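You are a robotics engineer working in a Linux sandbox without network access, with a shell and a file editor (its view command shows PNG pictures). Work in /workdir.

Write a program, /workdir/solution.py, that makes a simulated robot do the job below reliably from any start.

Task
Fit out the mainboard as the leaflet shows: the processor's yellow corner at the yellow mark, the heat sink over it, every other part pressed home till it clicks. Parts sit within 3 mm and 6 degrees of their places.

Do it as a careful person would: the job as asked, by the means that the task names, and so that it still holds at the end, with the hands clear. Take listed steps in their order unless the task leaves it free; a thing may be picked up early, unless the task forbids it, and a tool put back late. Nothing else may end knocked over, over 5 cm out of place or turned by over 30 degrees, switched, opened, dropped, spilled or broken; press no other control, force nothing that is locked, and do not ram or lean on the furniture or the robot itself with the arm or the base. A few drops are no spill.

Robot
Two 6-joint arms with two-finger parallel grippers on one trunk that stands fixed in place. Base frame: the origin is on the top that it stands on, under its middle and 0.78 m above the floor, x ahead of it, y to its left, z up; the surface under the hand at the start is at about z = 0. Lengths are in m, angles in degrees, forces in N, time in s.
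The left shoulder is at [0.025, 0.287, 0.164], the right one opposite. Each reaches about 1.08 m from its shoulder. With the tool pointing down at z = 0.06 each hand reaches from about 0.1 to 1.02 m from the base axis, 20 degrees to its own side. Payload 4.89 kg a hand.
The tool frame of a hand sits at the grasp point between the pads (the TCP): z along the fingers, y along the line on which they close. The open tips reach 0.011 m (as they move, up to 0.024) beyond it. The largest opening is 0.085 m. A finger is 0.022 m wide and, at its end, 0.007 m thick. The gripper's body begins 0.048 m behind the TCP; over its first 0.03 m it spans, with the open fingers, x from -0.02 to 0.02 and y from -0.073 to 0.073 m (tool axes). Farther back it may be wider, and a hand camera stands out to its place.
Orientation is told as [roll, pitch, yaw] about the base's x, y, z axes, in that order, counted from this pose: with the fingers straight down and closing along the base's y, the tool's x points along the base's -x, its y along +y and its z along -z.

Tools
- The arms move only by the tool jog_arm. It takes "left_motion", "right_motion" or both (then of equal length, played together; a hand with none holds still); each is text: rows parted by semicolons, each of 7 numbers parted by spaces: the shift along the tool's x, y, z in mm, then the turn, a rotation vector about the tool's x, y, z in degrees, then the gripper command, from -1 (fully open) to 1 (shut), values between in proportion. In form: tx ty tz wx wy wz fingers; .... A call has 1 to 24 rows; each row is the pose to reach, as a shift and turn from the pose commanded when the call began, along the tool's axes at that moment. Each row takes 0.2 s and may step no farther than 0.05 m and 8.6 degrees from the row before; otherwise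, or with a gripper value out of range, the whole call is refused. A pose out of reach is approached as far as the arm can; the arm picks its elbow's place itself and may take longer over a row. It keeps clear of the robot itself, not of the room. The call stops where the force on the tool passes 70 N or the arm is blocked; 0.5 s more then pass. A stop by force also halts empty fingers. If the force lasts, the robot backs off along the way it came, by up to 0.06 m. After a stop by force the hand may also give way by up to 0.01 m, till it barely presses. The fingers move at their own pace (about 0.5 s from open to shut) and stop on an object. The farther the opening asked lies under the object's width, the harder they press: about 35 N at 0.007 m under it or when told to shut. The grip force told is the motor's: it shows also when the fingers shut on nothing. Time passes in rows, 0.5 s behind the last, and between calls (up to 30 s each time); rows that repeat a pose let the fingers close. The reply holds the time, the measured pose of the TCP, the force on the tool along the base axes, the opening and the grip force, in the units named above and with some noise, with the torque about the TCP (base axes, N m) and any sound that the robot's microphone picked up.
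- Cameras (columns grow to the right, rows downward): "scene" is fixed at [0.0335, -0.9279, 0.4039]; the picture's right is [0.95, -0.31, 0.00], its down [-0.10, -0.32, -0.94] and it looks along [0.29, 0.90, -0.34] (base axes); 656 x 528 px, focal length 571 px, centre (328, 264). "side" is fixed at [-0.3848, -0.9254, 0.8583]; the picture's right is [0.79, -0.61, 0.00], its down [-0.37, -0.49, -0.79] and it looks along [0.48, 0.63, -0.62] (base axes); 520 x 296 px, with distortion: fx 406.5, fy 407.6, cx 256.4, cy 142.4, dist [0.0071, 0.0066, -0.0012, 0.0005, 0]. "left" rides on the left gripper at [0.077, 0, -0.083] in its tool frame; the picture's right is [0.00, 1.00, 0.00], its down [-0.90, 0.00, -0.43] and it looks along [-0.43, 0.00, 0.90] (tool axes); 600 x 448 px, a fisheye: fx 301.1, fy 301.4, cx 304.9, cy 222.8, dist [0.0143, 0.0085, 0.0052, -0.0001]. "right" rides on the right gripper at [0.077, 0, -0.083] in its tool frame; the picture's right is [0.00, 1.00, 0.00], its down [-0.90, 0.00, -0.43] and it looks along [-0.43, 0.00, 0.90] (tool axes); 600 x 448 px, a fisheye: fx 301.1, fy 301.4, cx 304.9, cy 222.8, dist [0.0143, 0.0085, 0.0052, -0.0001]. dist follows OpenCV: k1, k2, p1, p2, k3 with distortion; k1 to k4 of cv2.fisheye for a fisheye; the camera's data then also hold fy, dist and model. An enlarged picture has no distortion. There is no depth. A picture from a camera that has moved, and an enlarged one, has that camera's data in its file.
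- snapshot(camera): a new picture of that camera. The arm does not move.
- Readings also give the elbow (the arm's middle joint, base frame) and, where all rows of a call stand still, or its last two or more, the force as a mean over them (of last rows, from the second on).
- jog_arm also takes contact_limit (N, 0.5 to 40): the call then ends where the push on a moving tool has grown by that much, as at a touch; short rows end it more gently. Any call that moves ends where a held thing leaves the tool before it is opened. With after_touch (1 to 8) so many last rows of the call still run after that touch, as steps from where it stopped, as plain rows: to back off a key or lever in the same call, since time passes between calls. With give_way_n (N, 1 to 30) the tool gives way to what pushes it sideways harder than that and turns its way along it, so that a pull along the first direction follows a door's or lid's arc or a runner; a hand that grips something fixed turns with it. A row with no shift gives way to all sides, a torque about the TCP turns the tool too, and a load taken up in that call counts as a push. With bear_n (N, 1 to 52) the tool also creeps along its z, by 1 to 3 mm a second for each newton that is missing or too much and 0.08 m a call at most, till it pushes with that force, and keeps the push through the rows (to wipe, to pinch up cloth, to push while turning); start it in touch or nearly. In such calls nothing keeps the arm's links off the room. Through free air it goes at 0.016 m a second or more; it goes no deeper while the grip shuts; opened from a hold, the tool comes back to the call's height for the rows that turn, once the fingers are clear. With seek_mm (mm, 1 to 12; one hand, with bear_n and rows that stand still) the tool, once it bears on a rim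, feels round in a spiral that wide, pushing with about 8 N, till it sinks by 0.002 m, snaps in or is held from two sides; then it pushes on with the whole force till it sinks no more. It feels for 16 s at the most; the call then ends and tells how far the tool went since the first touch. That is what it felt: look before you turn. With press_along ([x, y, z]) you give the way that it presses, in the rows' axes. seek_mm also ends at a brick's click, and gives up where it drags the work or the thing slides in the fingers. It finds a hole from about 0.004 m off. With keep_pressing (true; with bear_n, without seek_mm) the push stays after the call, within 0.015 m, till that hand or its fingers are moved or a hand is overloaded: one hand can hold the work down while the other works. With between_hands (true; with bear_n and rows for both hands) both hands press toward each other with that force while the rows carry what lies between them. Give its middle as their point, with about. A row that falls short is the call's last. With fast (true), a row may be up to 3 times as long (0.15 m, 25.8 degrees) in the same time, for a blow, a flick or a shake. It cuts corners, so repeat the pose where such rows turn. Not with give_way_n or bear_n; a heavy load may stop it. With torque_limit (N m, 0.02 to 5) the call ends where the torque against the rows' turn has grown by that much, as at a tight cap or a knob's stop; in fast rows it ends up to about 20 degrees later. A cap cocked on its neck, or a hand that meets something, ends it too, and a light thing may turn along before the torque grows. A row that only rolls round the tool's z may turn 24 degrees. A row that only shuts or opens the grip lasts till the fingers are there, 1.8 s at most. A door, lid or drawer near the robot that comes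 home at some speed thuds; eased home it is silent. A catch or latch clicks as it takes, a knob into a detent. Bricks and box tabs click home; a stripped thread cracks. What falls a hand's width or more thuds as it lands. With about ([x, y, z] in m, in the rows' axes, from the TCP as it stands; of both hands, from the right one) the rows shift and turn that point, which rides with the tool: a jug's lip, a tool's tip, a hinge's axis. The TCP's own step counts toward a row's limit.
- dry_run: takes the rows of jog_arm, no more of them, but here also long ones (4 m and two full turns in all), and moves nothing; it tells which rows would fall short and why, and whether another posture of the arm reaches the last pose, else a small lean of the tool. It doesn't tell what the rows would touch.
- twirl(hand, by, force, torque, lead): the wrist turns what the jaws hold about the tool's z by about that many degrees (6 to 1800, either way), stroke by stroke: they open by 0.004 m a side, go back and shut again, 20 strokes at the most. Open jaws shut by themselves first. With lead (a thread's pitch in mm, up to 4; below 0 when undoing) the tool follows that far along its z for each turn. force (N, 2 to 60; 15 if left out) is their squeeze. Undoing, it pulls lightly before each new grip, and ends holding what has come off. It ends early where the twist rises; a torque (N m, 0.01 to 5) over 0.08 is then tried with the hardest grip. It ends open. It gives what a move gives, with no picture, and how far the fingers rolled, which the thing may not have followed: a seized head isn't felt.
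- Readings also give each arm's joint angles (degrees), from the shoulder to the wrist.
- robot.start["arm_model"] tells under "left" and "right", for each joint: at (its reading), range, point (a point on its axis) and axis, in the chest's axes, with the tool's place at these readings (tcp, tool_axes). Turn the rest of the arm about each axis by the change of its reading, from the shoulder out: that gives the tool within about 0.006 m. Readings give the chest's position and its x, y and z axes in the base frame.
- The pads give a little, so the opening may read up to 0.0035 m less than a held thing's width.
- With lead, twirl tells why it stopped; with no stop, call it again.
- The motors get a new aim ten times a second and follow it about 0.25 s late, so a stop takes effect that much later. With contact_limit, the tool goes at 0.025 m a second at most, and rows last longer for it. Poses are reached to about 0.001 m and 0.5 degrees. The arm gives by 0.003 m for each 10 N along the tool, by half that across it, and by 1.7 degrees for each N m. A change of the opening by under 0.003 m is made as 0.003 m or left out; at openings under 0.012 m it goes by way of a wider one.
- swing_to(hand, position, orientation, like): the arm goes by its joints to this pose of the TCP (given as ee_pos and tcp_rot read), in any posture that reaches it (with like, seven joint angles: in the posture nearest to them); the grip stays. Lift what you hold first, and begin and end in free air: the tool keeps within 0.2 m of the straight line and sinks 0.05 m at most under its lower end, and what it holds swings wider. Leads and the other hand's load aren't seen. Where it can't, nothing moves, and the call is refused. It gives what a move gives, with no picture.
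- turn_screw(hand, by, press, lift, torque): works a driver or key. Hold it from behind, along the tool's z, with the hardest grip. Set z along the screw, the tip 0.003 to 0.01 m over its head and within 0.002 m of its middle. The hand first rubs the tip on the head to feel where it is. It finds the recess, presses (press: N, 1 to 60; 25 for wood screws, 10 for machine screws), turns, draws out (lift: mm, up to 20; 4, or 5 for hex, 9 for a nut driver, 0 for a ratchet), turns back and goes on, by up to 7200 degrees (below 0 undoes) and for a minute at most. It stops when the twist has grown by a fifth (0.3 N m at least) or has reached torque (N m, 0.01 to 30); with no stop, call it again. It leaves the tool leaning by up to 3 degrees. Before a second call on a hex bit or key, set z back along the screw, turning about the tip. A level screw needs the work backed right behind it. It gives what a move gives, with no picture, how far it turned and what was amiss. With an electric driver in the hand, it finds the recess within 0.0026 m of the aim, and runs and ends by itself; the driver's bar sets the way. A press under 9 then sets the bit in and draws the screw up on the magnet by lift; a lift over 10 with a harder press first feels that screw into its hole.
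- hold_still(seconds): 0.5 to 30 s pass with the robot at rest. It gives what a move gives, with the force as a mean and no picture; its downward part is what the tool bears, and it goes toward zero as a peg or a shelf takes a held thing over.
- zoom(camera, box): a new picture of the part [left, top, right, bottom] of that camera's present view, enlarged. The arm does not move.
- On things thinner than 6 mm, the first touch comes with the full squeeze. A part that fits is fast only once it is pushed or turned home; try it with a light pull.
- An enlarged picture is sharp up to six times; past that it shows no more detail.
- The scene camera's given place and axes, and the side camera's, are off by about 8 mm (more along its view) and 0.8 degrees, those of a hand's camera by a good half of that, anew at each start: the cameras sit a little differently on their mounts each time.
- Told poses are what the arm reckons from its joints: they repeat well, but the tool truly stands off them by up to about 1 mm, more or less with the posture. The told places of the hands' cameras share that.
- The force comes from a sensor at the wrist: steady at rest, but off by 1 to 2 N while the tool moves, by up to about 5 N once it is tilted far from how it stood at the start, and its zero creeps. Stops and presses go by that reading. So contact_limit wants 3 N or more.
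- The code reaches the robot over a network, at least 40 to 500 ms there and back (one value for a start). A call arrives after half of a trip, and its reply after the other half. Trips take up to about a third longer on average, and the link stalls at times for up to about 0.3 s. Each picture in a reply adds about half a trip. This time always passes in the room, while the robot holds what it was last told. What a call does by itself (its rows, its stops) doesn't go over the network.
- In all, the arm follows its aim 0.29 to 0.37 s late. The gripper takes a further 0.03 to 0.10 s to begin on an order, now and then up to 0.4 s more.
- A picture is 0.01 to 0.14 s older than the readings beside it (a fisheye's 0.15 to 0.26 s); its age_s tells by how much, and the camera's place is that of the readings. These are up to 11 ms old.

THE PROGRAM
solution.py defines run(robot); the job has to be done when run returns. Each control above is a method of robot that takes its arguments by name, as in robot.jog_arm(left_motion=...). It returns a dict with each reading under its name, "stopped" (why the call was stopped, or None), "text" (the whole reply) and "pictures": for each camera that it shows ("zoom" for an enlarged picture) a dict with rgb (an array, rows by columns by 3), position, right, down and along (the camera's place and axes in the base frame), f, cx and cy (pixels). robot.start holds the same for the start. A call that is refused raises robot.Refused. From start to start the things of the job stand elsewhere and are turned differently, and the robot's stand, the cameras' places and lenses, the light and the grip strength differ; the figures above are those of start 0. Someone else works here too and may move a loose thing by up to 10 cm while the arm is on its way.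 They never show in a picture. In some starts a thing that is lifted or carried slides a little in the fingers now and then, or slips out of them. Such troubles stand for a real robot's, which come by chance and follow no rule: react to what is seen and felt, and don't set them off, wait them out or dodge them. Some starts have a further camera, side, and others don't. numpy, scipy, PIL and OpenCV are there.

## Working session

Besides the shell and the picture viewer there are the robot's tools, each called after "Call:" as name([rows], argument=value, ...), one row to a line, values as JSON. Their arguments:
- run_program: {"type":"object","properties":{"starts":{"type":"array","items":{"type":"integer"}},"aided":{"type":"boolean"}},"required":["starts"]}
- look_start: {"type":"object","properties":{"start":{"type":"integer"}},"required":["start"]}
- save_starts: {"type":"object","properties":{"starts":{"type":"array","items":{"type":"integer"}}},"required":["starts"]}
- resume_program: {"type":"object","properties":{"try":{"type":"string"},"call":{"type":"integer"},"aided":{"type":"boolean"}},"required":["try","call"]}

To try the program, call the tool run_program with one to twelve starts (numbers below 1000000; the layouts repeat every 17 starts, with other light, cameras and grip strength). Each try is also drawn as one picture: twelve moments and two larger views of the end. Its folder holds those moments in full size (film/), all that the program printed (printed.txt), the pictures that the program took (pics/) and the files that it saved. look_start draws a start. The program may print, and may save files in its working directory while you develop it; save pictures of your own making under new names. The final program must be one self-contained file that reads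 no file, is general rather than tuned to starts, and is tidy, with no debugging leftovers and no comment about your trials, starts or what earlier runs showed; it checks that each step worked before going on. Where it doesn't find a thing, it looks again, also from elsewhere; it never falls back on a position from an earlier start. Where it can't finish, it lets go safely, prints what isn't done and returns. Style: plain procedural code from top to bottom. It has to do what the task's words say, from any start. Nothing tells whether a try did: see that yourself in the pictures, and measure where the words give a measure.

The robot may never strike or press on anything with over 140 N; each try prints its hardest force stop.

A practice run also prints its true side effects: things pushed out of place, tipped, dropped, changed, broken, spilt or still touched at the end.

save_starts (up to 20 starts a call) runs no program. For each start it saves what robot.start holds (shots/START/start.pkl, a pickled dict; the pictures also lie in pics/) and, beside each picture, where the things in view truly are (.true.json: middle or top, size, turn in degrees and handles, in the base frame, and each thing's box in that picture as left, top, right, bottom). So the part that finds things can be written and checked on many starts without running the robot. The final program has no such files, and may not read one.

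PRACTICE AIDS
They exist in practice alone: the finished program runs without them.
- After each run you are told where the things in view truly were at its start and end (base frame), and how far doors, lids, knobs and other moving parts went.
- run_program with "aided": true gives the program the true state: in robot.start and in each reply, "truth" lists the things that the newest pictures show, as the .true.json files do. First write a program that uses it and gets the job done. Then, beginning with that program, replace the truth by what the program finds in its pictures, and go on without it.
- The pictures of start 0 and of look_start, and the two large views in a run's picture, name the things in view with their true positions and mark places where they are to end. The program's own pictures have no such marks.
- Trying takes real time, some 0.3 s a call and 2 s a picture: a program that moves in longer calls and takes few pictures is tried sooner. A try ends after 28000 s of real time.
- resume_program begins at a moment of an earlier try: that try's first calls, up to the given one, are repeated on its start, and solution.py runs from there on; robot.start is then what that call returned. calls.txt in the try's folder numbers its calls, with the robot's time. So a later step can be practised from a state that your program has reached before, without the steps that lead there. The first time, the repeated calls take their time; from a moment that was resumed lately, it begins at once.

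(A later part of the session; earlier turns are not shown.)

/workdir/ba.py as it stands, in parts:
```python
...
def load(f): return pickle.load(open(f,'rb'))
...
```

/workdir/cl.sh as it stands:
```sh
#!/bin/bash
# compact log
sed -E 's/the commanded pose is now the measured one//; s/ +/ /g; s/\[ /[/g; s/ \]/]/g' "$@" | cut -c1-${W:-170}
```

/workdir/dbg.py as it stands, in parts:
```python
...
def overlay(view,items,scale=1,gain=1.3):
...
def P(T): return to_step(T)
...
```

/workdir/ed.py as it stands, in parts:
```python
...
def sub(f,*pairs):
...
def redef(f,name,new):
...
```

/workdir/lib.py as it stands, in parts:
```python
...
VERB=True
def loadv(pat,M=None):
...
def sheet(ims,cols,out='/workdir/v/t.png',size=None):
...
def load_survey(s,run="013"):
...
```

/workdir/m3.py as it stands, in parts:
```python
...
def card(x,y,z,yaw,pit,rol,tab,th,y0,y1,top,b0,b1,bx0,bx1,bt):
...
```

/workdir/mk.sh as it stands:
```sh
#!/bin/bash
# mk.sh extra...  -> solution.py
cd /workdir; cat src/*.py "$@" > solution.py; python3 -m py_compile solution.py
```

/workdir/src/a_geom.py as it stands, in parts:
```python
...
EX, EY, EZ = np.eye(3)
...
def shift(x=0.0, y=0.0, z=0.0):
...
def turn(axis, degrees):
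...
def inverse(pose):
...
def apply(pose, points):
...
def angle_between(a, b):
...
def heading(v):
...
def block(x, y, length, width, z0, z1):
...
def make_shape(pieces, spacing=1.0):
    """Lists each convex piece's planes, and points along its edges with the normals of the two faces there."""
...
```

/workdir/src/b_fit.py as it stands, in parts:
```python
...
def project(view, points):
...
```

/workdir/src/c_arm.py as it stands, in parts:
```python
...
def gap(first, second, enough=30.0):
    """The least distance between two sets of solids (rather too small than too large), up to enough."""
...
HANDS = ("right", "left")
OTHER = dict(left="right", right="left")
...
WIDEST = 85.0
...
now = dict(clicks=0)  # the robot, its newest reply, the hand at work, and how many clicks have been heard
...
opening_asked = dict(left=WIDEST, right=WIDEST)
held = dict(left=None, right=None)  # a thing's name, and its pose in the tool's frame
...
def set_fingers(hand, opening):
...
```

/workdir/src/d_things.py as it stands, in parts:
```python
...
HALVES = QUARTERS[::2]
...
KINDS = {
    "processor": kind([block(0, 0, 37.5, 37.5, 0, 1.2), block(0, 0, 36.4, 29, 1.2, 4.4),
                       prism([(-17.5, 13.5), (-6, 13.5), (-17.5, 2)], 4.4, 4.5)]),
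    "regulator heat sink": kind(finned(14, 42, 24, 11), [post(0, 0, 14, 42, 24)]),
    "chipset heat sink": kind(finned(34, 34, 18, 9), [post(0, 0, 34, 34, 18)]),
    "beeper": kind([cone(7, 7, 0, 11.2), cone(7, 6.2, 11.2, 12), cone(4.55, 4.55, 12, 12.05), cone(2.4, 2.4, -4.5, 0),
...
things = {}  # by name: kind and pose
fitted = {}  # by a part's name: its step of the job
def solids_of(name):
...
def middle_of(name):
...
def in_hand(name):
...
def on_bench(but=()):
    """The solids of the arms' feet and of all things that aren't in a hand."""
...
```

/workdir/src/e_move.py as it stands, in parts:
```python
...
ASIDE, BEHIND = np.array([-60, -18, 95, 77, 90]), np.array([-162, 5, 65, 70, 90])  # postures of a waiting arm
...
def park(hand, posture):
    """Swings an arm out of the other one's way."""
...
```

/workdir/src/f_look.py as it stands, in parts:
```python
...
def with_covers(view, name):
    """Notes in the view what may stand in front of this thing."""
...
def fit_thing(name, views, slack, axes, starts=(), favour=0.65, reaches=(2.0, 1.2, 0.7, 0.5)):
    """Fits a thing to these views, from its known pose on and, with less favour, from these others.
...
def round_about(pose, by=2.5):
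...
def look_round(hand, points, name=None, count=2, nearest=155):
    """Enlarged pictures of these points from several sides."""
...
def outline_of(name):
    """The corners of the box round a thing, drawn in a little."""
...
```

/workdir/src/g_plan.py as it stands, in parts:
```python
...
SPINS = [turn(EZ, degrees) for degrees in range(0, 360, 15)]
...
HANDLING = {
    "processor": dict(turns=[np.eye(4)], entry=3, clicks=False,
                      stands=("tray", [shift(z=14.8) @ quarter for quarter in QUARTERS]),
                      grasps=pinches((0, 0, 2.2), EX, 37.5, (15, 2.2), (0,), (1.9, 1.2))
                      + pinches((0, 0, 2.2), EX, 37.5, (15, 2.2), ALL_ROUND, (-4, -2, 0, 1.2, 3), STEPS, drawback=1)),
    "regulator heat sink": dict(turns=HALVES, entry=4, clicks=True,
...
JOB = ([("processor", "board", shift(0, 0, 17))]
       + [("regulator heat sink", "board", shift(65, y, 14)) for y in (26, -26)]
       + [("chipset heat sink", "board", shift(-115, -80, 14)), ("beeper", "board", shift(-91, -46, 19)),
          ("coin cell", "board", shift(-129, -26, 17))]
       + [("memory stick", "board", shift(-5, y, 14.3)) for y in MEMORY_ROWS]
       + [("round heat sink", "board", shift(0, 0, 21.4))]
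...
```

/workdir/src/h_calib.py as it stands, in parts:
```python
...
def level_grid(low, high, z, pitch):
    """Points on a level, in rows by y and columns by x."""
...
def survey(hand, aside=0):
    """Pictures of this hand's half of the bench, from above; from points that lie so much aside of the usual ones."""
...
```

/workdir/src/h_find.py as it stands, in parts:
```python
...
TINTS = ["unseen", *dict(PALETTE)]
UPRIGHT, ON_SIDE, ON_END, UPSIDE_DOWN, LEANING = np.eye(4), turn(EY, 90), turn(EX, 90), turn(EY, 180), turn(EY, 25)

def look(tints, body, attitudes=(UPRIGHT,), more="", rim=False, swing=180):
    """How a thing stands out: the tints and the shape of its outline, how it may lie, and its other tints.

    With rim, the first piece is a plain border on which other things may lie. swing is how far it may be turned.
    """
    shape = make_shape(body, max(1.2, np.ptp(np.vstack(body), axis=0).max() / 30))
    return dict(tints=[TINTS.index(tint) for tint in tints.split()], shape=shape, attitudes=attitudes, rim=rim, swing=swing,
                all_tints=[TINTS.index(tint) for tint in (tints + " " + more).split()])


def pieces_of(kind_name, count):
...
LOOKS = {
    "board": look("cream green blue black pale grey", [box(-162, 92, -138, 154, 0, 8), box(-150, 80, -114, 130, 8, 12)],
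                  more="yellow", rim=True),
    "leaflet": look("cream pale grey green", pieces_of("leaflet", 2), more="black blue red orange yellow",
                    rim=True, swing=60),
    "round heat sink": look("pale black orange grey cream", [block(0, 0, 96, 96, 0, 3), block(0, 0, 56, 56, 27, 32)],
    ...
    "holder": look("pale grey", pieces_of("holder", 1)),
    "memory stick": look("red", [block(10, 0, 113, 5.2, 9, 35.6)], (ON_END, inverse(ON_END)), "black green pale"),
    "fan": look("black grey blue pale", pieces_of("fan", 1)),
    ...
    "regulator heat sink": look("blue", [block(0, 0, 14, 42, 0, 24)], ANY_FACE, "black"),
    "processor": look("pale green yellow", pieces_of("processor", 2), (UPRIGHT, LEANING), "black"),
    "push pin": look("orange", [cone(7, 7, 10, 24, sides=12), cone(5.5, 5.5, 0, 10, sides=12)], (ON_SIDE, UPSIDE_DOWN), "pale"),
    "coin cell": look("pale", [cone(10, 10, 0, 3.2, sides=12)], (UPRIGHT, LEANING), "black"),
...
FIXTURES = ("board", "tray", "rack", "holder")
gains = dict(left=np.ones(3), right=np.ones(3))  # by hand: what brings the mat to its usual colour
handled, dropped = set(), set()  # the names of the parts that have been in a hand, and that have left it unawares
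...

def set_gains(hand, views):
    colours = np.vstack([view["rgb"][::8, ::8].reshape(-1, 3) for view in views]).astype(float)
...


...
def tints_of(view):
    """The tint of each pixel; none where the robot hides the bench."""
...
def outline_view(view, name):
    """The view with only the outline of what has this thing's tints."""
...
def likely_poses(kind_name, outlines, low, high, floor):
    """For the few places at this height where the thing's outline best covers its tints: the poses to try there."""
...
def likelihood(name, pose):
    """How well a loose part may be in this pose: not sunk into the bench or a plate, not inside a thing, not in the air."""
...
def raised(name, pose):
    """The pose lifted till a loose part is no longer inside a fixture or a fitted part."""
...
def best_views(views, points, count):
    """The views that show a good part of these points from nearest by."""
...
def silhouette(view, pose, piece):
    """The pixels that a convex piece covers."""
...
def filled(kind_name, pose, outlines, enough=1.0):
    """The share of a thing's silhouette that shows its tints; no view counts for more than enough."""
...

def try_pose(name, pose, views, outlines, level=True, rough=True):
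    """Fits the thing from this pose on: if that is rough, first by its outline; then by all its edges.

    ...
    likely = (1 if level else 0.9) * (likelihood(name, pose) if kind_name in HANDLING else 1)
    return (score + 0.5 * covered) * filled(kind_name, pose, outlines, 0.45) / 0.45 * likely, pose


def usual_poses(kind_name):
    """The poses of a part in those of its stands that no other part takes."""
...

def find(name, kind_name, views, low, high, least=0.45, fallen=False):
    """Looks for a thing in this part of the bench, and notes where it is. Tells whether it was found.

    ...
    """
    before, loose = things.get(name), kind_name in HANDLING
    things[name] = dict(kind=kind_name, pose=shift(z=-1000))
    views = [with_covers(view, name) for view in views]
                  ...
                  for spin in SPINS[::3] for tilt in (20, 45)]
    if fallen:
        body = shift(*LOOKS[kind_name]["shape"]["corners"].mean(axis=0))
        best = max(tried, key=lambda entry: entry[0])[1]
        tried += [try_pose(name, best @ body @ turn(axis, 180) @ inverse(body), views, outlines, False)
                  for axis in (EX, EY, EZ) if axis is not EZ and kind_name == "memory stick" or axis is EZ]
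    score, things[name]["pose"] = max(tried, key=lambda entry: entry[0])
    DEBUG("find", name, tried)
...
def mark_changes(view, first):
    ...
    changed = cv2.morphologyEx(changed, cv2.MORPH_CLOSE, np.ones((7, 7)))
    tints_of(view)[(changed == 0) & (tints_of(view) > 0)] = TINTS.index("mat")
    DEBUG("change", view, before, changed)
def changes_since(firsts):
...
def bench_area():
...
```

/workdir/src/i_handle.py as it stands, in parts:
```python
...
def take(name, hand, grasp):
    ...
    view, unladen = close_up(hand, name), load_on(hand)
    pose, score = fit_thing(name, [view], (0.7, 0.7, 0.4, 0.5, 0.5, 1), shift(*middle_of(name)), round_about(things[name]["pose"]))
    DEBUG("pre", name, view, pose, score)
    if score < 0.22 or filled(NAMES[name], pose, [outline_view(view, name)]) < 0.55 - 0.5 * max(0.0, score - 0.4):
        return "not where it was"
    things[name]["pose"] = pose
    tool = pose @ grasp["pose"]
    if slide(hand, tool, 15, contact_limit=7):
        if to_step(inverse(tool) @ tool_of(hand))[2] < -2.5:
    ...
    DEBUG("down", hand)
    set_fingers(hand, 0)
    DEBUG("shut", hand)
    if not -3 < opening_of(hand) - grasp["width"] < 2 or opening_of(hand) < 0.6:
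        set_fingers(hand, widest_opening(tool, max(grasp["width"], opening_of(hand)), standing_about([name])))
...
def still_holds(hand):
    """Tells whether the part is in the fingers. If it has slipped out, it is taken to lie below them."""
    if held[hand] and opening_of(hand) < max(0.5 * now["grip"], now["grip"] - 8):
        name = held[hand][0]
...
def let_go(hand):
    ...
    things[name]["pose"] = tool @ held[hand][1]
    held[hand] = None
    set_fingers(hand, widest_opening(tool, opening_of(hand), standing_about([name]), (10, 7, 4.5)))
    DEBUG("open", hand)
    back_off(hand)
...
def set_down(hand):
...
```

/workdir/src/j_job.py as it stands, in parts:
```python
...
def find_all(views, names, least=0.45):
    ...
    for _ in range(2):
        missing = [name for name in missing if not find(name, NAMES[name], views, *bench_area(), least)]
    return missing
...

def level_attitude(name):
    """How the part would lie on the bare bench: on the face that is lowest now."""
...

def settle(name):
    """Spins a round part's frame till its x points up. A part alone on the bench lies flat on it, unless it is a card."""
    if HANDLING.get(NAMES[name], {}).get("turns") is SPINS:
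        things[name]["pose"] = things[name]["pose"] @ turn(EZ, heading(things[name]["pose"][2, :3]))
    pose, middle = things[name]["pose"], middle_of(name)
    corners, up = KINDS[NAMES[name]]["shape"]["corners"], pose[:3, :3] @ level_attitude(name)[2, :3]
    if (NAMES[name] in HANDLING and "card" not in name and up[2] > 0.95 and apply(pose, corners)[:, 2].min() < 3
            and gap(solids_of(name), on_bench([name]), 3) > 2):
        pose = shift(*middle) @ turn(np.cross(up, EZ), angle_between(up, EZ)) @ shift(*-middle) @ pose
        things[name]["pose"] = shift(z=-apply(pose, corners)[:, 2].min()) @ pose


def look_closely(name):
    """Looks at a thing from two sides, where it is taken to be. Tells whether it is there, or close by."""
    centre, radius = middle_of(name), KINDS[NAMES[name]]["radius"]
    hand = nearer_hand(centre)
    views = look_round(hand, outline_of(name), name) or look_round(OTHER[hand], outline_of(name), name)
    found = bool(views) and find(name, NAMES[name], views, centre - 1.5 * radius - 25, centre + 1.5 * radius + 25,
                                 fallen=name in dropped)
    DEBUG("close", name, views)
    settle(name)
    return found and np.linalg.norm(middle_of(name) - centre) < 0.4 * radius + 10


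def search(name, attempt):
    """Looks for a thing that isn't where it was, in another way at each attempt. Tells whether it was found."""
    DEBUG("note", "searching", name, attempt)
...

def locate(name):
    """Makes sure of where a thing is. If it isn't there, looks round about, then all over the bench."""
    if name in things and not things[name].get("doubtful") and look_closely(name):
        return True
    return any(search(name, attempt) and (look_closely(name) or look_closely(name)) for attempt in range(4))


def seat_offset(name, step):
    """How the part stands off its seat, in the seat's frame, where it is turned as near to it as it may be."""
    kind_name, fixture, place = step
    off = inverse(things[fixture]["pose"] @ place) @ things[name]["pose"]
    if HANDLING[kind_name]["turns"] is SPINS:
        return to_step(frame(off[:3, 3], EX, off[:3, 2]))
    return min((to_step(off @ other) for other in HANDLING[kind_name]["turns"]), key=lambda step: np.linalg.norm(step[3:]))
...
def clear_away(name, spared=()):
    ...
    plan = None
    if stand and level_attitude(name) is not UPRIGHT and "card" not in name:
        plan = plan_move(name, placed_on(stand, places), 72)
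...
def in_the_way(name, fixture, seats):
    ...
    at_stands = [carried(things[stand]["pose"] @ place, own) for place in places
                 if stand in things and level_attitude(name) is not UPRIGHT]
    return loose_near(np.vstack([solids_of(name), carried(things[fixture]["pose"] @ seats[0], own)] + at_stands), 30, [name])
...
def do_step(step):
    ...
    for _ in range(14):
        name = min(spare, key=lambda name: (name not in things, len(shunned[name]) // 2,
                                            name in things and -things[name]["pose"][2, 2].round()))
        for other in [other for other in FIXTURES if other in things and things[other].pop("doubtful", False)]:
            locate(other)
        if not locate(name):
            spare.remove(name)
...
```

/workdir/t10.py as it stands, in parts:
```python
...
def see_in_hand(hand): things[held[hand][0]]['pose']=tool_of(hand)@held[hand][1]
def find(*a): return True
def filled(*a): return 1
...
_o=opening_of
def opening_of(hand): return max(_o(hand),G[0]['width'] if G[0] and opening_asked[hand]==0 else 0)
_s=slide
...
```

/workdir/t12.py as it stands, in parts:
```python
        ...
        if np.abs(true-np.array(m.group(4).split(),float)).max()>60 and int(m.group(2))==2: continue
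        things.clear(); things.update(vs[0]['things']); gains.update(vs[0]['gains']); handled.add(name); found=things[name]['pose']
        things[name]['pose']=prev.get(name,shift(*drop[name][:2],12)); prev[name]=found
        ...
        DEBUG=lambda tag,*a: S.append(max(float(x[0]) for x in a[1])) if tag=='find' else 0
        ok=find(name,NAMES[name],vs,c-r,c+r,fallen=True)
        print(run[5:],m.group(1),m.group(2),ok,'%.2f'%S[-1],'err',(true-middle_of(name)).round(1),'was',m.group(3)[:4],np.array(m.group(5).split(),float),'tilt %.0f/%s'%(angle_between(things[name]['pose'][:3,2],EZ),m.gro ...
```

```bash
cd /workdir && cat > q7.py <<'EOF'
exec(open('lib.py').read()); VERB=False
F=load_survey(4)
vs=loadv('runs/021_start4/039_close_coincell?.pkl'); name=vs[0]['name']; things.update(vs[0]['things']); gains.update(vs[0]['gains']); handled.add(name)
for v in vs: mark_changes(v,min((f for f in F if f['hand']==v['hand']),key=lambda f:np.abs(f['tool']-v['tool']).sum()))
things[name]['pose']=shift(z=-1000); k=NAMES[name]
vs=[with_covers(v,name) for v in vs]; os_=[outline_view(v,name) for v in vs]
c=np.array([269,-80,0.])
for fl in (0,14,30,50):
  for poses in likely_poses(k,os_,c-200,c+200,fl):
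    s,q=max((try_pose(name,raised(name,p),vs,os_,l) for p in poses for l in (0,1)),key=lambda e:e[0]); print(fl,poses[0][:3,3],'%.2f'%s,q[:3,3])
print(try_pose(name,shift(278,-79,32.2),vs,os_,False))
ims=[]
for v,o in zip(vs,os_):
    u=project(v,np.array([278,-79,35.])).astype(int); print(u); a=v['rgb'][:,:,::-1].copy(); b=cv2.cvtColor((np.nan_to_num(o['outline'],nan=.5)*255).astype('u1'),cv2.COLOR_GRAY2BGR); ims+=[a,b]
sheet(ims,4,size=400)
EOF
python3 q7.py
```

```text
0 [282.66 -89.41   4.23] 0.14 [282.69 -88.55  19.73]
0 [290.41 -75.66   4.23] 0.12 [287.24 -74.45  18.  ]
0 [ 448.66 -231.41    4.23] 0.00 [ 449.6  -230.77    4.25]
14 [284.41 -89.66  18.23] 0.18 [285.12 -88.55  18.  ]
14 [288.41 -75.66  18.23] 0.18 [286.51 -76.71  18.23]
14 [ 276.66 -279.41   18.23] 0.36 [ 275.88 -278.44   19.03]
30 [275.59 -75.66  34.23] 0.17 [280.88 -72.3   34.23]
30 [ 282.66 -265.41   34.23] 0.22 [ 282.74 -266.12   34.29]
30 [ 405.   -232.68   34.23] 0.00 [ 405.79 -234.53   35.  ]
50 [271.34 -67.41  54.23] 0.10 [276.23 -71.88  54.23]
50 [ 286.66 -265.41   54.23] 0.17 [ 290.93 -263.96   53.25]
50 [ 396.32 -232.     54.23] 0.00 [ 396.28 -232.06   54.25]
(np.float64(0.0), array([[  0.69,  -0.73,   0.  , 275.62],
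       [  0.72,   0.69,  -0.07, -78.21],
       [  0.05,   0.05,   1.  ,  26.14],
       [  0.  ,   0.  ,   0.  ,   1.  ]]))
[433  37]
[78 50]
[333 199]
[273 474]
```

View /workdir/v/t.png

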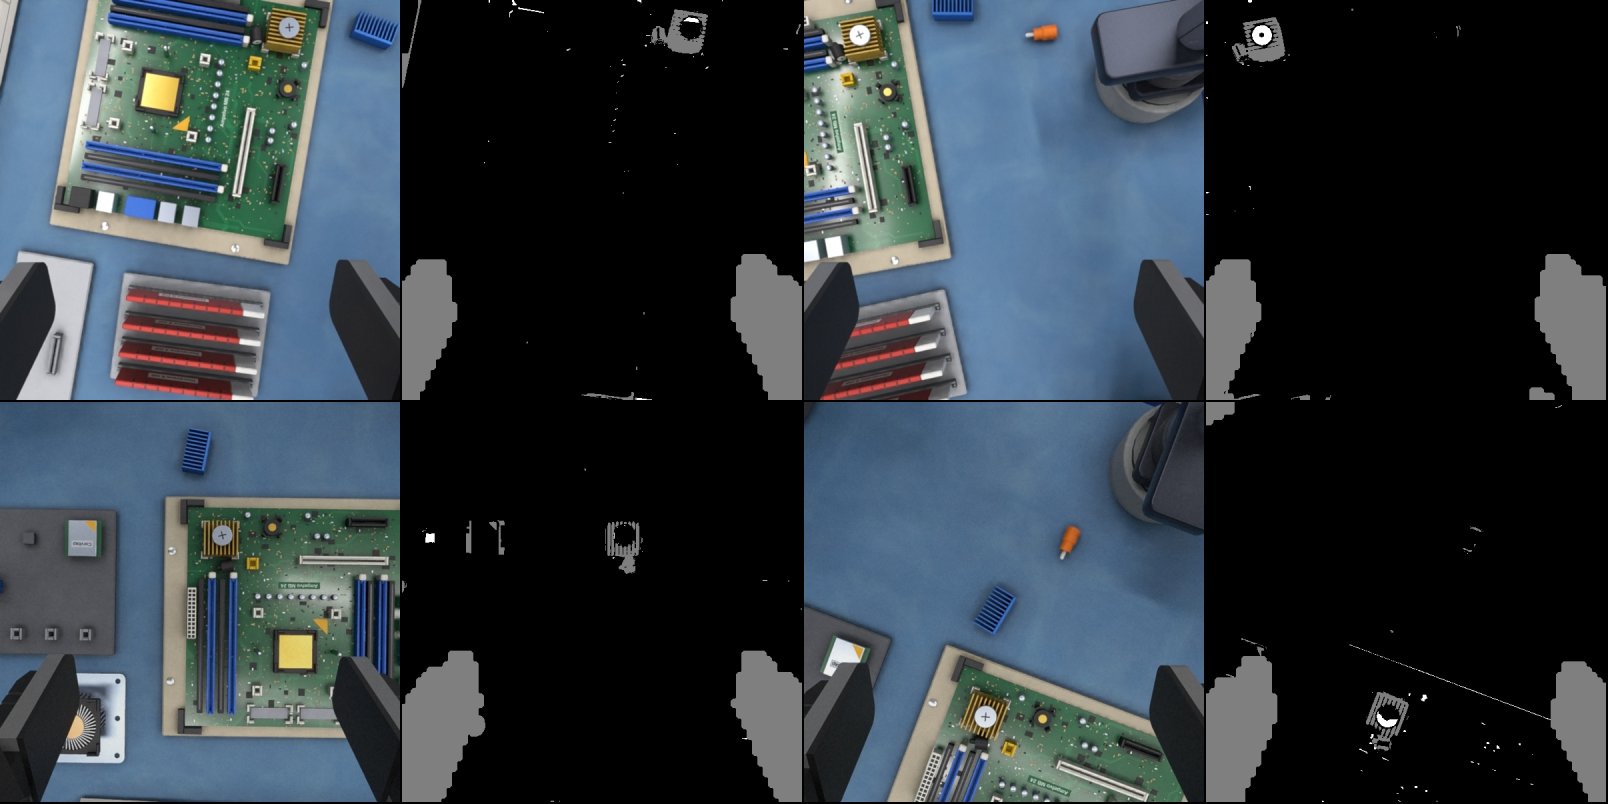

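```bash
cd /workdir && grep -h -E "_close_" runs/018_start*/log.txt runs/020_start*/log.txt | sed -E 's/^\[[0-9]+\] [0-9]+_close_([a-z]+)[0-9]? ([0-9]) \[([0-9.]+).*/\1 \2 \3/' | sort -k1,1 -k3,3n | awk '{a[$1]=a[$1]" "$3} END{for(k in a) print k, substr(a[k],1,60)}'; cat t8.py; cat par.sh
```

```text
processor  1.46 1.46 1.47 1.49
coincell  1.55 1.56 1.56 1.59
beeper  0.6 0.98 1.12 1.15 1.18 1.18 1.19 1.25 1.28 1.29
yellowcard  0.56 0.71 0.79 0.82 0.86 0.92 0.93 0.96 1.0 1.01 1.01 1.03 
fan  0.92 0.93 1.03 1.04
round  0.84 0.94 0.95 0.95
chipset  1.05 1.09 1.14 1.21 1.23
regulator  1.09 1.1 1.11 1.13 1.15 1.15 1.16 1.17 1.18 1.2 1.24 1.24 1
bluecard  0.54 0.6 0.65 0.65 0.67 0.74 0.74 0.78 0.78 0.79 0.8 0.83 0
pin  0.87 0.91 0.93 0.93 0.98 0.98 0.98 0.99 0.99 1.01 1.01 1.01
holder  0.31 0.77
stick  1.12 1.15 1.16 1.23 1.25 1.25 1.32 1.34 1.34 1.37 1.37 1.39
exec(open('lib.py').read())
import warnings; warnings.simplefilter('ignore')
def DEBUG(tag,*a):
    if tag=='find': LAST[:]=sorted([round(t[0],2) for t in a[1]],reverse=True)
LAST=[]
TN={'red memory stick':'memory stick','processor fan':'fan','video adapter':'blue card','network adapter':'yellow card'}
def draw(vs,s):
    m=mosaic(vs,(0,-620),(780,600),8,1.0); m=np.ascontiguousarray(m[:,:,::-1])
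    top=dict(pose=frame([390,-10,1e5],EX,-EZ),f=1e5,centre=np.array([400,400.]),rgb=np.zeros((800,800,3)),covers=[])
    for n,t in things.items():
        sh=KINDS[t['kind']]['shape']; p=apply(t['pose'],sh['points'])
        if t['kind']=='leaflet': p=p[p[:,2]<5]
        for q in p[::2]: cv2.circle(m,(int(q[0]*16),int((q[1]+620)*16)),6,(255,0,255),-1,cv2.LINE_AA,4)
    cv2.imwrite(f'v/find{s}.png',m[::-1])
for s in map(int,sys.argv[1:]):
    vs=load_survey(s); things.clear(); t0=time.time(); T=truth(s); out=[]
    if os.environ.get('ONLY'):
        things.update({n:t for n,t in pickle.load(open(f'runs/013_start{s}/things.pk','rb')).items() if not re.search(os.environ['ONLY'],n)})
    for h in HANDS: set_gains(h,[v for v in vs if v['hand']==h])
    for name,k in list(NAMES.items())*2:
        if name in things: continue
        t=time.time(); find(name,k,vs,*bench_area()); sc=LAST[0]; e=''
        if name in things:
            c=middle_of(name); d=[np.linalg.norm(np.array(u['centre'])*1000-c) for u in T if TN.get(u['name'],u['name'])==k]
            e='/%.0f'%min(d) if d else ''
            if d and min(d)>3.5: e+='!!'
        else: e='/NONE!!'
        if 'stick' in name and name in things and os.environ.get('ONLY'): e+=' %.0f'%abs(P(things[name]['pose'])[5])
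        if '!!' in e or sc<.6 or os.environ.get('ONLY'): out.append(f"{name.replace('heat sink','').replace('memory ','').replace('push ','')[:7]} {sc:.2f}{e}")
    print(s,'%.0fs'%(time.time()-t0),'; '.join(out)); pickle.dump(things,open(f'runs/013_start{s}/things.pk','wb')); os.environ.get('ONLY') or draw(load_survey(s),s)
#!/bin/bash
# par.sh script starts...
f=$1; shift; printf '%s\n' "$@" | OMP_NUM_THREADS=1 OPENBLAS_NUM_THREADS=1 xargs -P2 -n1 python3 $f
```

```bash
cd /workdir && python3 - <<'EOF'
from ed import *
sub('h_find','''    if fallen:
        body = shift(*LOOKS[kind_name]["shape"]["corners"].mean(axis=0))
        best = max(tried, key=lambda entry: entry[0])[1]
        tried += [try_pose(name, best @ body @ turn(axis, 180) @ inverse(body), views, outlines, False)
                  for axis in (EX, EY, EZ) if axis is not EZ and kind_name == "memory stick" or axis is EZ]
''','',
'''def look(tints, body, attitudes=(UPRIGHT,), more="", rim=False, swing=180):
    """How a thing stands out: the tints and the shape of its outline, how it may lie, and its other tints.

    With rim, the first piece is a plain border on which other things may lie. swing is how far it may be turned.
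    """
    shape = make_shape(body, max(1.2, np.ptp(np.vstack(body), axis=0).max() / 30))
    return dict(tints=[TINTS.index(tint) for tint in tints.split()], shape=shape, attitudes=attitudes, rim=rim, swing=swing,
                all_tints=[TINTS.index(tint) for tint in (tints + " " + more).split()])
''','''def numbers_of(tints):
    return [TINTS.index(tint) for tint in tints.split()]


def look(tints, body, attitudes=(UPRIGHT,), more="", rim=False, swing=180, marks=()):
    """How a thing stands out: the tints and the shape of its outline, how it may lie, and its other tints.

    With rim, the first piece is a plain border on which other things may lie. swing is how far it may be turned.
    marks are pieces, with their tints, that tell which way round it is.
    """
    shape = make_shape(body, max(1.2, np.ptp(np.vstack(body), axis=0).max() / 30))
    return dict(tints=numbers_of(tints), all_tints=numbers_of(tints + " " + more), shape=shape, attitudes=attitudes,
                rim=rim, swing=swing, marks=marks)
''',
'''(ON_END, inverse(ON_END)), "black green pale"),''','''(ON_END, inverse(ON_END)), "black green pale",
                         marks=[(block(0, 0, 133, 1.3, 0, 4), "yellow"), (pieces_of("memory stick", 2)[1], "pale")]),''',
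'''(UPRIGHT, LEANING), "black"),
    "push pin"''','''(UPRIGHT, LEANING), "black",
                      marks=[(pieces_of("processor", 3)[2], "yellow orange")]),
    "push pin"''',
'''def try_pose(name, pose''','''def marks_shown(kind_name, pose, views):
    """How many of a thing's marks these views show in their places."""
    shown = 0.0
    for piece, tints in LOOKS[kind_name]["marks"]:
        inside = np.concatenate([tints_of(view)[silhouette(view, pose, piece) > 0] for view in views])
        shown += min(1.0, 2 * np.isin(inside, numbers_of(tints)).sum() / (len(inside) + 1))
    return shown


def try_pose(name, pose''',
'''    return (score + 0.5 * covered) * filled''','''    score += 0.5 * covered + 0.2 * marks_shown(kind_name, pose, views)
    return score * filled''',
'''def find(name, kind_name, views, low, high, least=0.45, fallen=False):''','''def find(name, views, low, high, least=0.45):''',
'''    before, loose = things.get(name), kind_name in HANDLING
''','''    kind_name, before, fallen = NAMES[name], things.get(name), name in dropped
    loose = kind_name in HANDLING
''',
'''    tints_of(view)[(changed == 0)''','''    for name in handled - dropped:
        changed |= silhouette(view, things[name]["pose"], KINDS[NAMES[name]]["shape"]["corners"])
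    tints_of(view)[(changed == 0)''',
)
sub('j_job','find(name, NAMES[name], views, *bench_area(), least)','find(name, views, *bench_area(), least)')
redef('j_job','look_closely','''
def look_closely(name):
    """Looks at a thing from two sides, again if it isn't where it was taken to be. Tells whether it is there."""
    for _ in range(3):
        centre, radius = middle_of(name), KINDS[NAMES[name]]["radius"]
        hand = nearer_hand(centre)
        views = look_round(hand, outline_of(name), name) or look_round(OTHER[hand], outline_of(name), name)
        found = bool(views) and find(name, views, centre - 1.5 * radius - 25, centre + 1.5 * radius + 25)
        DEBUG("close", name, views)
        settle(name)
        if not found or np.linalg.norm(middle_of(name) - centre) < 0.4 * radius + 10:
            return found
    return False
''')
redef('j_job','search','''
def search_views(name, attempt):
    """New pictures in which to look for a thing, and the corners of where to look; wider at each attempt."""
    DEBUG("note", "searching", name, attempt)
    if attempt >= 2:
        return changes_since(first_views) if attempt == 2 else survey("right", 70) + survey("left", 70), *bench_area()
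    centre = middle_of(name) * [1, 1, 0]
    patch = level_grid(centre - 90, centre + 91, 10, 45).reshape(-1, 3)
    views = look_round(nearer_hand(centre), patch, name, 3, 230) if attempt else changes_since(best_views(first_views, patch, 4))
    return views, centre - 200, centre + 200


def search(name):
    """Looks for a thing round about where it was, then all over the bench. Tells whether it was found."""
    before = things.get(name)
    for attempt in range(0 if before else 2, 4):
        views, low, high = search_views(name, attempt)
        for _ in range(3):
            if not find(name, views, low, high):
                break
            DEBUG("close", name, views)
            guess = things[name]["pose"]
            if look_closely(name):
                return True
            for view in views:
                tints_of(view)[silhouette(view, guess, KINDS[NAMES[name]]["shape"]["corners"]) > 0] = TINTS.index("mat")
            del things[name]
            things.update({name: before} if before else {})
    return False


def parts_on(fixture):
    return [name for name in loose_near(solids_of(fixture), 2, dropped) if middle_of(name)[2] > 12]


def follow(fixture):
    """Makes sure of where a fixture is. The parts that stand on it are taken to have moved with it."""
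    before, riders = things[fixture]["pose"], parts_on(fixture)
    if look_closely(fixture) or search(fixture):
        for name in riders:
            things[name]["pose"] = things[fixture]["pose"] @ inverse(before) @ things[name]["pose"]
''')
redef('j_job','locate','''
def locate(name):
    """Makes sure of where a part is. If it has left its place on a stand, the stand may have been moved with it."""
    if name not in things or things[name].get("doubtful"):
        return search(name)
    before, stands = things[name], [stand for stand in FIXTURES[1:] if stand in things and name in parts_on(stand)]
    found = look_closely(name)
    if stands and not (found and np.abs(things[name]["pose"] - before["pose"]).max() < 6):
        things[name] = before
        follow(stands[0])
        found = look_closely(name)
    return found or search(name)
''')
sub('j_job','''        name = min(spare, key=lambda name: (name not in things, len(shunned[name]) // 2,
''','''        name = min(spare, key=lambda name: (name not in things, len(shunned[name]) // 2, name not in dropped,
''','''        for other in [other for other in FIXTURES if other in things and things[other].pop("doubtful", False)]:
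            locate(other)
''','''        for other in [other for other in (*FIXTURES, fixture) if other in things and things[other].pop("doubtful", False)]:
            follow(other)
''')
redef('j_job','run','''
def processor_lies_right():
    """The processor doesn't click, and nothing holds it till the heat sink is on; so it is looked at once more then."""
    return see_seated("processor", fitted["processor"]) and lies_flush("processor", fitted["processor"])


def do_job(undone):
    """Works through these steps, and strikes out those that are done."""
    while undone and "board" in things:
        if undone[0][0] == "round heat sink" and not processor_lies_right() and not do_step(fitted.pop("processor")):
            undone.insert(0, JOB[0])
            return
        if not do_step(undone[0]):
            return
        DEBUG("note", "DONE", undone[0][0])
        undone.pop(0)


def run(robot):
    now.update(robot=robot, reply=robot.start, hand=None)
    undone = list(JOB)
    try:
        missing = look_over_bench()
        DEBUG("note", "missing", missing)
        do_job(undone)
    except robot.Refused as refusal:
        print("The robot refused a call:", refusal)
    for hand in HANDS:
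        if still_holds(hand):
            set_down(hand)
        opening_asked[hand] = WIDEST
        park(hand, ASIDE)
    print("Not done: " + ", ".join(step[0] for step in undone) if undone else "All parts are fitted.")
''')
sub('i_handle','''    pose, score = fit_thing(name, [view], (0.7, 0.7, 0.4, 0.5, 0.5, 1), shift(*middle_of(name)), round_about(things[name]["pose"]))
    DEBUG("pre", name, view, pose, score)
    if score < 0.22 or filled(NAMES[name], pose, [outline_view(view, name)]) < 0.55 - 0.5 * max(0.0, score - 0.4):
        return "not where it was"
''','''    pose, score = fit_thing(name, [view], (0.7, 0.7, 0.4, 0.5, 0.5, 1), shift(*middle_of(name)),
                            round_about(things[name]["pose"]), 1 if in_hand(name) else 0.65)
    DEBUG("pre", name, view, pose, score)
    seen = score > 0.22 and filled(NAMES[name], pose, [outline_view(view, name)]) > 0.55 - 0.5 * max(0.0, score - 0.4)
    if not (seen or in_hand(name)):
        return "not where it was"
''','''    set_fingers(hand, 0)
    DEBUG("shut", hand)
    if not -3''','''    set_fingers(hand, grasp["width"] - 12 if grasp["width"] > 30 else 0)
    DEBUG("shut", hand)
    if not -3''','now["grip"] - 8):','now["grip"] - 7):',
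'''    held[hand] = None
    set_fingers(hand, widest''','''    held[hand] = None
    dropped.discard(name)
    set_fingers(hand, widest''')
sub('t8.py','find(name,k,vs,*bench_area())','find(name,vs,*bench_area())')
sub('t12.py','ok=find(name,NAMES[name],vs,c-r,c+r,fallen=True)','ok=find(name,vs,c-r,c+r)','handled.add(name);','handled.update(n for n in things if NAMES[n] in HANDLING and gap(solids_of(n),solids_of("board"),3)<2); handled.add(name); dropped.clear(); dropped.add(name);')
EOF
grep -n "fallen\|find(" src/*.py | cut -c1-160
(ONLY=proc python3 t12.py runs/021_start3  > /tmp/a.txt 2>&1; ONLY=stick python3 t12.py runs/021_start3 runs/021_start5 >> /tmp/a.txt 2>&1 ) & ONLY=coin python3 t12.py runs/021_start4 runs/021_start5 > /tmp/b.txt 2>&1; wait; cat /tmp/a.txt /tmp/b.txt | ./cl.sh | cut -c5-
```

```text
src/h_find.py:239:def find(name, views, low, high, least=0.45):
src/h_find.py:242:    What has fallen may lie on top of other things, and aslant.
src/h_find.py:244:    kind_name, before, fallen = NAMES[name], things.get(name), name in dropped
src/h_find.py:249:    tried = [(1.3 * score, pose) for score, pose in (try_pose(name, start, views, outlines) for pose in usual_poses(kind_name) * (not fallen)
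src/h_find.py:253:    for floor in [] if sure else [0, 14, 30, 50] if fallen else [0]:
src/h_find.py:258:    for _, pose in sorted(tried, key=lambda entry: -entry[0])[:3 * fallen]:
src/j_job.py:16:        missing = [name for name in missing if not find(name, views, *bench_area(), least)]
src/j_job.py:65:        found = bool(views) and find(name, views, centre - 1.5 * radius - 25, centre + 1.5 * radius + 25)
src/j_job.py:90:            if not find(name, views, low, high):
start3 007_close_processor 4 True 0.75 err [0.4 0.4 0.3] was 0.56 [0.4 0.4 0.3] tilt 0/1 5s
start3 008_close_processor 2 True 0.92 err [-0.1 -0.7 -0.2] was 0.75 [-0.1 -0.7 -0.3] tilt 4/1 4s
start3 065_close_stick1 4 True 1.03 err [-0.7 0.1 1.1] was 0.74 [-0.7 0.2 1.1] tilt 84/83 7s
start3 066_close_stick1 2 True 1.09 err [-0.5 -0.1 1.] was 0.8, [-0.4 -0.2 1.3] tilt 86/83 5s
start5 020_close_stick1 4 True 1.15 err [-0.7 0.7 -1.6] was 0.84 [-1.2 8.7 -5.8] tilt 90/90 7s
start5 021_close_stick1 2 True 1.17 err [-0. 0.4 1.6] was 0.92 [-0.4 8.5 2.1] tilt 93/90 6s
start4 039_close_coincell 4 True 0.46 err [0.1 0.9 2.2] was 0.64 [-9.4 -3.3 11.7] tilt 22/0 5s
start4 040_close_coincell 2 True 0.76 err [-0.2 -0. -0.4] was 0.87 [-9.4 -7.6 14.3] tilt 5/0 3s
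start4 042_close_coincell 2 True 0.71 err [-0.2 -0.1 -1.8] was 1.04 [-10.3 8.8 12.3] tilt 12/0 4s
start4 047_close_coincell 4 True 0.61 err [-1.1 203.9 18.5] was 0.72 [-1.1 201.3 17.5] tilt 31/0 4s
start4 050_close_coincell 3 True 0.63 err [-88.9 287.3 8.6] was 0.69 [-113.4 304.3 31.1] tilt 62/0 5s
start4 074_close_coincell 2 False 0.00 err [-113.4 304.3 31.1] was 0.82 [-0.8 -13.8 12.2] tilt 40/0 0s
start4 075_close_coincell 2 True 0.78 err [0.7 -0.8 -0.1] was 0.83 [0.6 -0.8 0.1] tilt 7/0 4s
start5 007_close_coincell 4 True 1.02 err [0.3 1.1 -3.7] was 1.02 [0.3 1.1 -3.7] tilt 25/0 2s
start5 008_close_coincell 2 True 1.22 err [0.3 0.8 0.4] was 1.22 [0.3 0.8 0.4] tilt 0/0 2s
```

```bash
cd /workdir && python3 - <<'EOF'
from ed import *
redef('h_find','find','''
def levelled(kind_name, pose):
    """The pose tipped about the thing's middle till the face that is lowest lies level."""
    middle, up = apply(pose, KINDS[kind_name]["middle"]), pose[:3, :3] @ level_attitude(pose)[2, :3]
    return shift(*middle) @ turn(np.cross(up, EZ), angle_between(up, EZ)) @ shift(*-middle) @ pose


def tipped(kind_name, pose):
    """The pose tipped about the thing's middle, toward all sides."""
    middle = apply(pose, KINDS[kind_name]["middle"])
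    return [shift(*middle) @ turn(spin[:3, 0], tilt) @ shift(*-middle) @ pose for spin in SPINS[::3] for tilt in (20, 45)]


def find(name, views, low, high, least=0.45):
    """Looks for a thing in this part of the bench, and notes where it is. Tells whether it was found.

    What has fallen may lie on top of other things, and aslant.
    """
    kind_name, before, fallen = NAMES[name], things.get(name), name in dropped
    things[name], loose = dict(kind=kind_name, pose=shift(z=-1000)), kind_name in HANDLING
    views = [with_covers(view, name) for view in views]
    outlines = [outline_view(view, name) for view in views]
    tried = [(0.0, UPRIGHT)]
    for pose in [] if fallen else usual_poses(kind_name):
        for start in [pose] + round_about(pose) * bool(before):
            score, pose = try_pose(name, start, views, outlines)
            tried.append((1.3 * score, pose))
    sure = max(score for score, _ in tried) > 0.9
    for rough in (True, False) if before else ():
        tried.append(try_pose(name, before["pose"], views, outlines, not loose, rough))
    for floor in [] if sure else [0, 14, 30, 50] if fallen else [0]:
        for number, poses in enumerate(likely_poses(kind_name, outlines, low, high, floor)):
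            if number + floor == 0 or max(score for score, _ in tried) < 0.7:
                tried += [try_pose(name, raised(name, pose), views, outlines, level)
                          for pose in poses for level in {not floor, not loose}]
    for _, pose in sorted(tried, key=lambda entry: -entry[0])[:3] if fallen else []:
        tried += [try_pose(name, start, views, outlines, False) for start in tipped(kind_name, pose)]
        tried.append(try_pose(name, levelled(kind_name, pose), views, outlines, True, False))
    score, things[name]["pose"] = max(tried, key=lambda entry: entry[0])
    DEBUG("find", name, tried)
    if score < least:
        del things[name]
        things.update({name: before} if before else {})
    return score >= least
''')
redef('j_job','level_attitude','')
sub('h_find','''def set_gains(hand''','''def level_attitude(pose):
    """How a part would lie on the bare bench: on the face that is lowest in this pose."""
    faces = (UPRIGHT, UPSIDE_DOWN, ON_SIDE, inverse(ON_SIDE), ON_END, inverse(ON_END))
    return max(faces, key=lambda attitude: attitude[2, :3] @ pose[2, :3])


def is_upright(name):
    return level_attitude(things[name]["pose"]) is UPRIGHT


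def set_gains(hand''')
redef('j_job','settle','''
def settle(name):
    """Spins a round part's frame till its x points up. A part alone on the bench lies flat on it, unless it is a card."""
    if HANDLING.get(NAMES[name], {}).get("turns") is SPINS:
        things[name]["pose"] = things[name]["pose"] @ turn(EZ, heading(things[name]["pose"][2, :3]))
    pose, corners = things[name]["pose"], KINDS[NAMES[name]]["shape"]["corners"]
    flat = levelled(NAMES[name], pose)
    if (NAMES[name] in HANDLING and "card" not in name and flat[2, :3] @ pose[2, :3] > 0.95
            and apply(pose, corners)[:, 2].min() < 3 and gap(solids_of(name), on_bench([name]), 3) > 2):
        things[name]["pose"] = shift(z=-apply(flat, corners)[:, 2].min()) @ flat
''')
sub('j_job','if stand and level_attitude(name) is not UPRIGHT and','if stand and not is_upright(name) and','if stand in things and level_attitude(name) is not UPRIGHT]','if stand in things and not is_upright(name)]','if not find(name, views, low, high):','if not find(name, views, low, high, 0.35):')
sub('h_find','''            score, pose = try_pose(name, start, views, outlines)
            tried.append((1.3 * score, pose))''','''            score, fit = try_pose(name, start, views, outlines)
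            tried.append((1.3 * score, fit))''')
EOF
grep -n level_attitude src/*.py; mkdir -p bak/things; for s in $(seq 0 11); do cp runs/013_start$s/things.pk bak/things/$s.pk; done; time ./par.sh t8.py 0 1 2 3 4 5 6 7 8 9 10 11
```

```text
src/h_find.py:70:def level_attitude(pose):
src/h_find.py:77:    return level_attitude(things[name]["pose"]) is UPRIGHT
src/h_find.py:251:    middle, up = apply(pose, KINDS[kind_name]["middle"]), pose[:3, :3] @ level_attitude(pose)[2, :3]
1 44s 
0 92s blue ca 0.15/NONE!!
2 44s 
3 67s pin 4 0.58/1
4 72s pin 4 0.56/7!!
5 37s chipset 0.76/11!!
6 46s leaflet 0.59
7 39s 
8 48s 
9 42s regulat 0.78/4!!
10 44s 
11 38s 
real	5m49.714s
user	10m50.503s
sys	0m22.303s
```

```bash
cd /workdir && cat > q7.py <<'EOF'
exec(open('lib.py').read()); VERB=False
for s in range(12):
    a=pickle.load(open(f'bak/things/{s}.pk','rb')); b=pickle.load(open(f'runs/013_start{s}/things.pk','rb'))
    for n in a:
        k=NAMES[n]; ma=apply(a[n]['pose'],KINDS[k]['middle'])
        c=[m for m in b if NAMES[m]==k]
        if not c: print(s,n,'missing',ma); continue
        m=min(c,key=lambda m:np.linalg.norm(apply(b[m]['pose'],KINDS[k]['middle'])-ma))
        d=apply(b[m]['pose'],KINDS[k]['middle'])-ma; turns=HANDLING.get(k,{}).get('turns',HALVES)
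        r=min(np.linalg.norm(P(inverse(a[n]['pose'])@b[m]['pose']@t)[3:]) for t in turns)
        if np.linalg.norm(d)>2.5 or r>10: print(s,n,ma.round(0),d.round(1),'rot %.0f'%r,a[n]['pose'][2,:3],b[m]['pose'][2,:3])
EOF
python3 q7.py
```

```text
0 regulator heat sink 2 [ 338. -169.    7.] [ 0.6 -2.   3.2] rot 168 [-1. -0.  0.] [-0.98  0.06 -0.21]
4 processor [ 280. -224.   17.] [-0.1 -0.2 -0. ] rot 180 [-0. -0.  1.] [0. 0. 1.]
6 chipset heat sink [ 200. -406.   17.] [ 0.4 -0.6 -6.2] rot 4 [-0.  0.  1.] [-0.06  0.    1.  ]
7 chipset heat sink [ 284. -337.   17.] [ 0.1 -0.1 -0. ] rot 180 [0. 0. 1.] [-0.  0. -1.]
7 regulator heat sink 2 [ 311. -253.   22.] [ 0.4 -1.7 -1.9] rot 5 [ 0.09 -0.    1.  ] [0. 0. 1.]
11 chipset heat sink [ 269. -393.   17.] [ 0.1  1.5 -1.6] rot 178 [ 0. -0. -1.] [0.04 0.03 1.  ]
```

```bash
cd /workdir && cat > q7.py <<'EOF'
exec(open('lib.py').read()); VERB=False
print('blue card' in pickle.load(open('bak/things/0.pk','rb')))
b=pickle.load(open('runs/013_start4/things.pk','rb')); vs=load_survey(4); T=b['processor']['pose']
v=best_views(vs,T[None,:3,3],1)[0]; v['covers']=[]; im=overlay(v,[(KINDS['processor']['shape'],T)],4); u=(project(v,T[:3,3])*4).astype(int)
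cv2.imwrite('v/t.png',np.hstack([im[u[1]-200:u[1]+200,u[0]-200:u[0]+200],cv2.resize(cv2.imread('v/find0.png'),(256,400))]))
EOF
python3 q7.py; grep -E "missing|find blue|close_blue" runs/018_start0/log.txt | head -5 | ./cl.sh
```

```text
True
[162] find blue card [0.2, 0.2, 0.2]
[162] note missing []
[1744] 181_close_bluecard 2 [0.86, 0.73, 0.73] at [493.6 292.7 42.6] up [-0.04 -0. 1.] x [1. -0.06 0.04]
[1757] 183_close_bluecard 2 [0.88, 0.88, 0.88] at [494.7 292.2 43.2] up [-0. -0. 1.] x [1. -0.05 0.]
[1777] 185_close_bluecard 2 [0.92, 0.87, 0.87] at [493.4 293.1 43.2] up [-0.04 0. 1.] x [1. -0.05 0.04]
```

View /workdir/v/t.png

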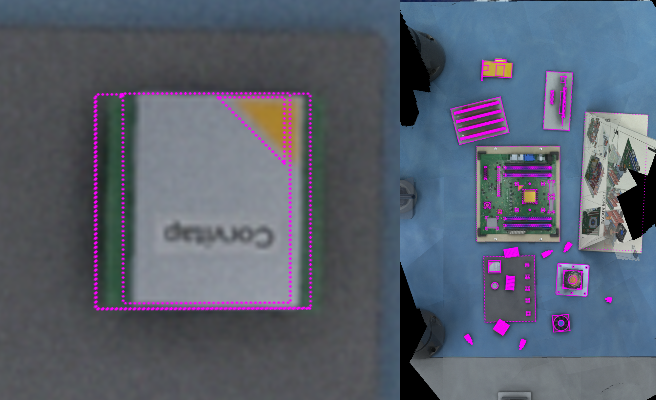

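```bash
cd /workdir && cat > q7.py <<'EOF'
exec(open('lib.py').read()); VERB=False
things.update(pickle.load(open('runs/013_start0/things.pk','rb'))); vs=load_survey(0)
for h in HANDS: set_gains(h,[v for v in vs if v['hand']==h])
old=pickle.load(open('bak/things/0.pk','rb')); print(P(old['holder']['pose']),P(things['holder']['pose']),P(old['blue card']['pose']))
name=k='blue card'; things[name]=dict(kind=k,pose=shift(z=-1000))
vs=[with_covers(v,name) for v in vs]; os_=[outline_view(v,name) for v in vs]
for p in usual_poses(k)+[old[name]['pose']]:
    s,q=try_pose(name,p,vs,os_); o=best_views(os_,apply(q,LOOKS[k]['shape']['points']),10)
    print('%.2f'%s,P(p),P(q),likelihood(name,q),[round(float(filled(k,q,[x])),2) for x in o])
ims=[]
for v in o:
    u=project(v,apply(q,KINDS[k]['middle'])).astype(int); im=np.pad(overlay(v,[(KINDS[k]['shape'],q)]),((150,150),(150,150),(0,0))); ims.append(im[u[1]:u[1]+300,u[0]:u[0]+300])
sheet(ims,5)
EOF
python3 q7.py
```

```text
[480.98 291.66  -0.     0.     0.    -3.49] [481.02 291.63  -0.    -0.     0.    -3.45] [498.5  285.94   8.2    0.     0.    -3.78]
0.53 [499.75 286.5    8.2   -0.     0.    -3.45] [498.56 285.93   8.2    0.     0.    -3.79] 1.0 [0.54, 0.95, 0.41, 0.41, 0.08, 0.0]
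0.40 [499.75 286.5    8.2    0.     0.   176.55] [499.35 296.38   8.2    0.     0.   176.61] 1.0 [0.6, 0.94, 0.41, 0.41, 0.07]
0.53 [498.5  285.94   8.2    0.     0.    -3.78] [498.55 285.93   8.2    0.     0.    -3.78] 1.0 [0.54, 0.95, 0.41, 0.41, 0.08, 0.0]
```

```bash
cd /workdir && sed -i 's/^def find(\*a): return True/def find(*a,**k): return True/; s/opening_asked\[hand\]==0 else 0/opening_asked[hand]<G[0]["width"]-1 else 0/' t10.py && time ./par.sh t10.py 3 4 2>&1 | tail -20; ./mk.sh dbg.py xcache.py; python3 -m pyflakes solution.py 2>&1 | head
```

```text
All parts are fitted.
3 calls 386 pics 142 clock 901 cpu 31 regulator1>None(l-60) beeper>None(l-105) beeper>tray(l45) pin1>tray(r-60) pin2>tray(r-60) pin3>tray(r-60) pin4>tray(r-60) yellowcard>boar(r70) bluecard>boar(r60)
All parts are fitted.
4 calls 374 pics 145 clock 822 cpu 35 regulator2>None(l-60) beeper>tray(r-45) pin1>tray(r-60) pin2>None(r-90) pin2>tray(r-60) pin3>tray(r60) pin4>None(r-135) pin4>tray(l-60) yellowcard>boar(l30) bluecard>boar(l60)
python3.13: No module named pyflakes
real	0m35.865s
user	1m6.732s
sys	0m0.105s
```

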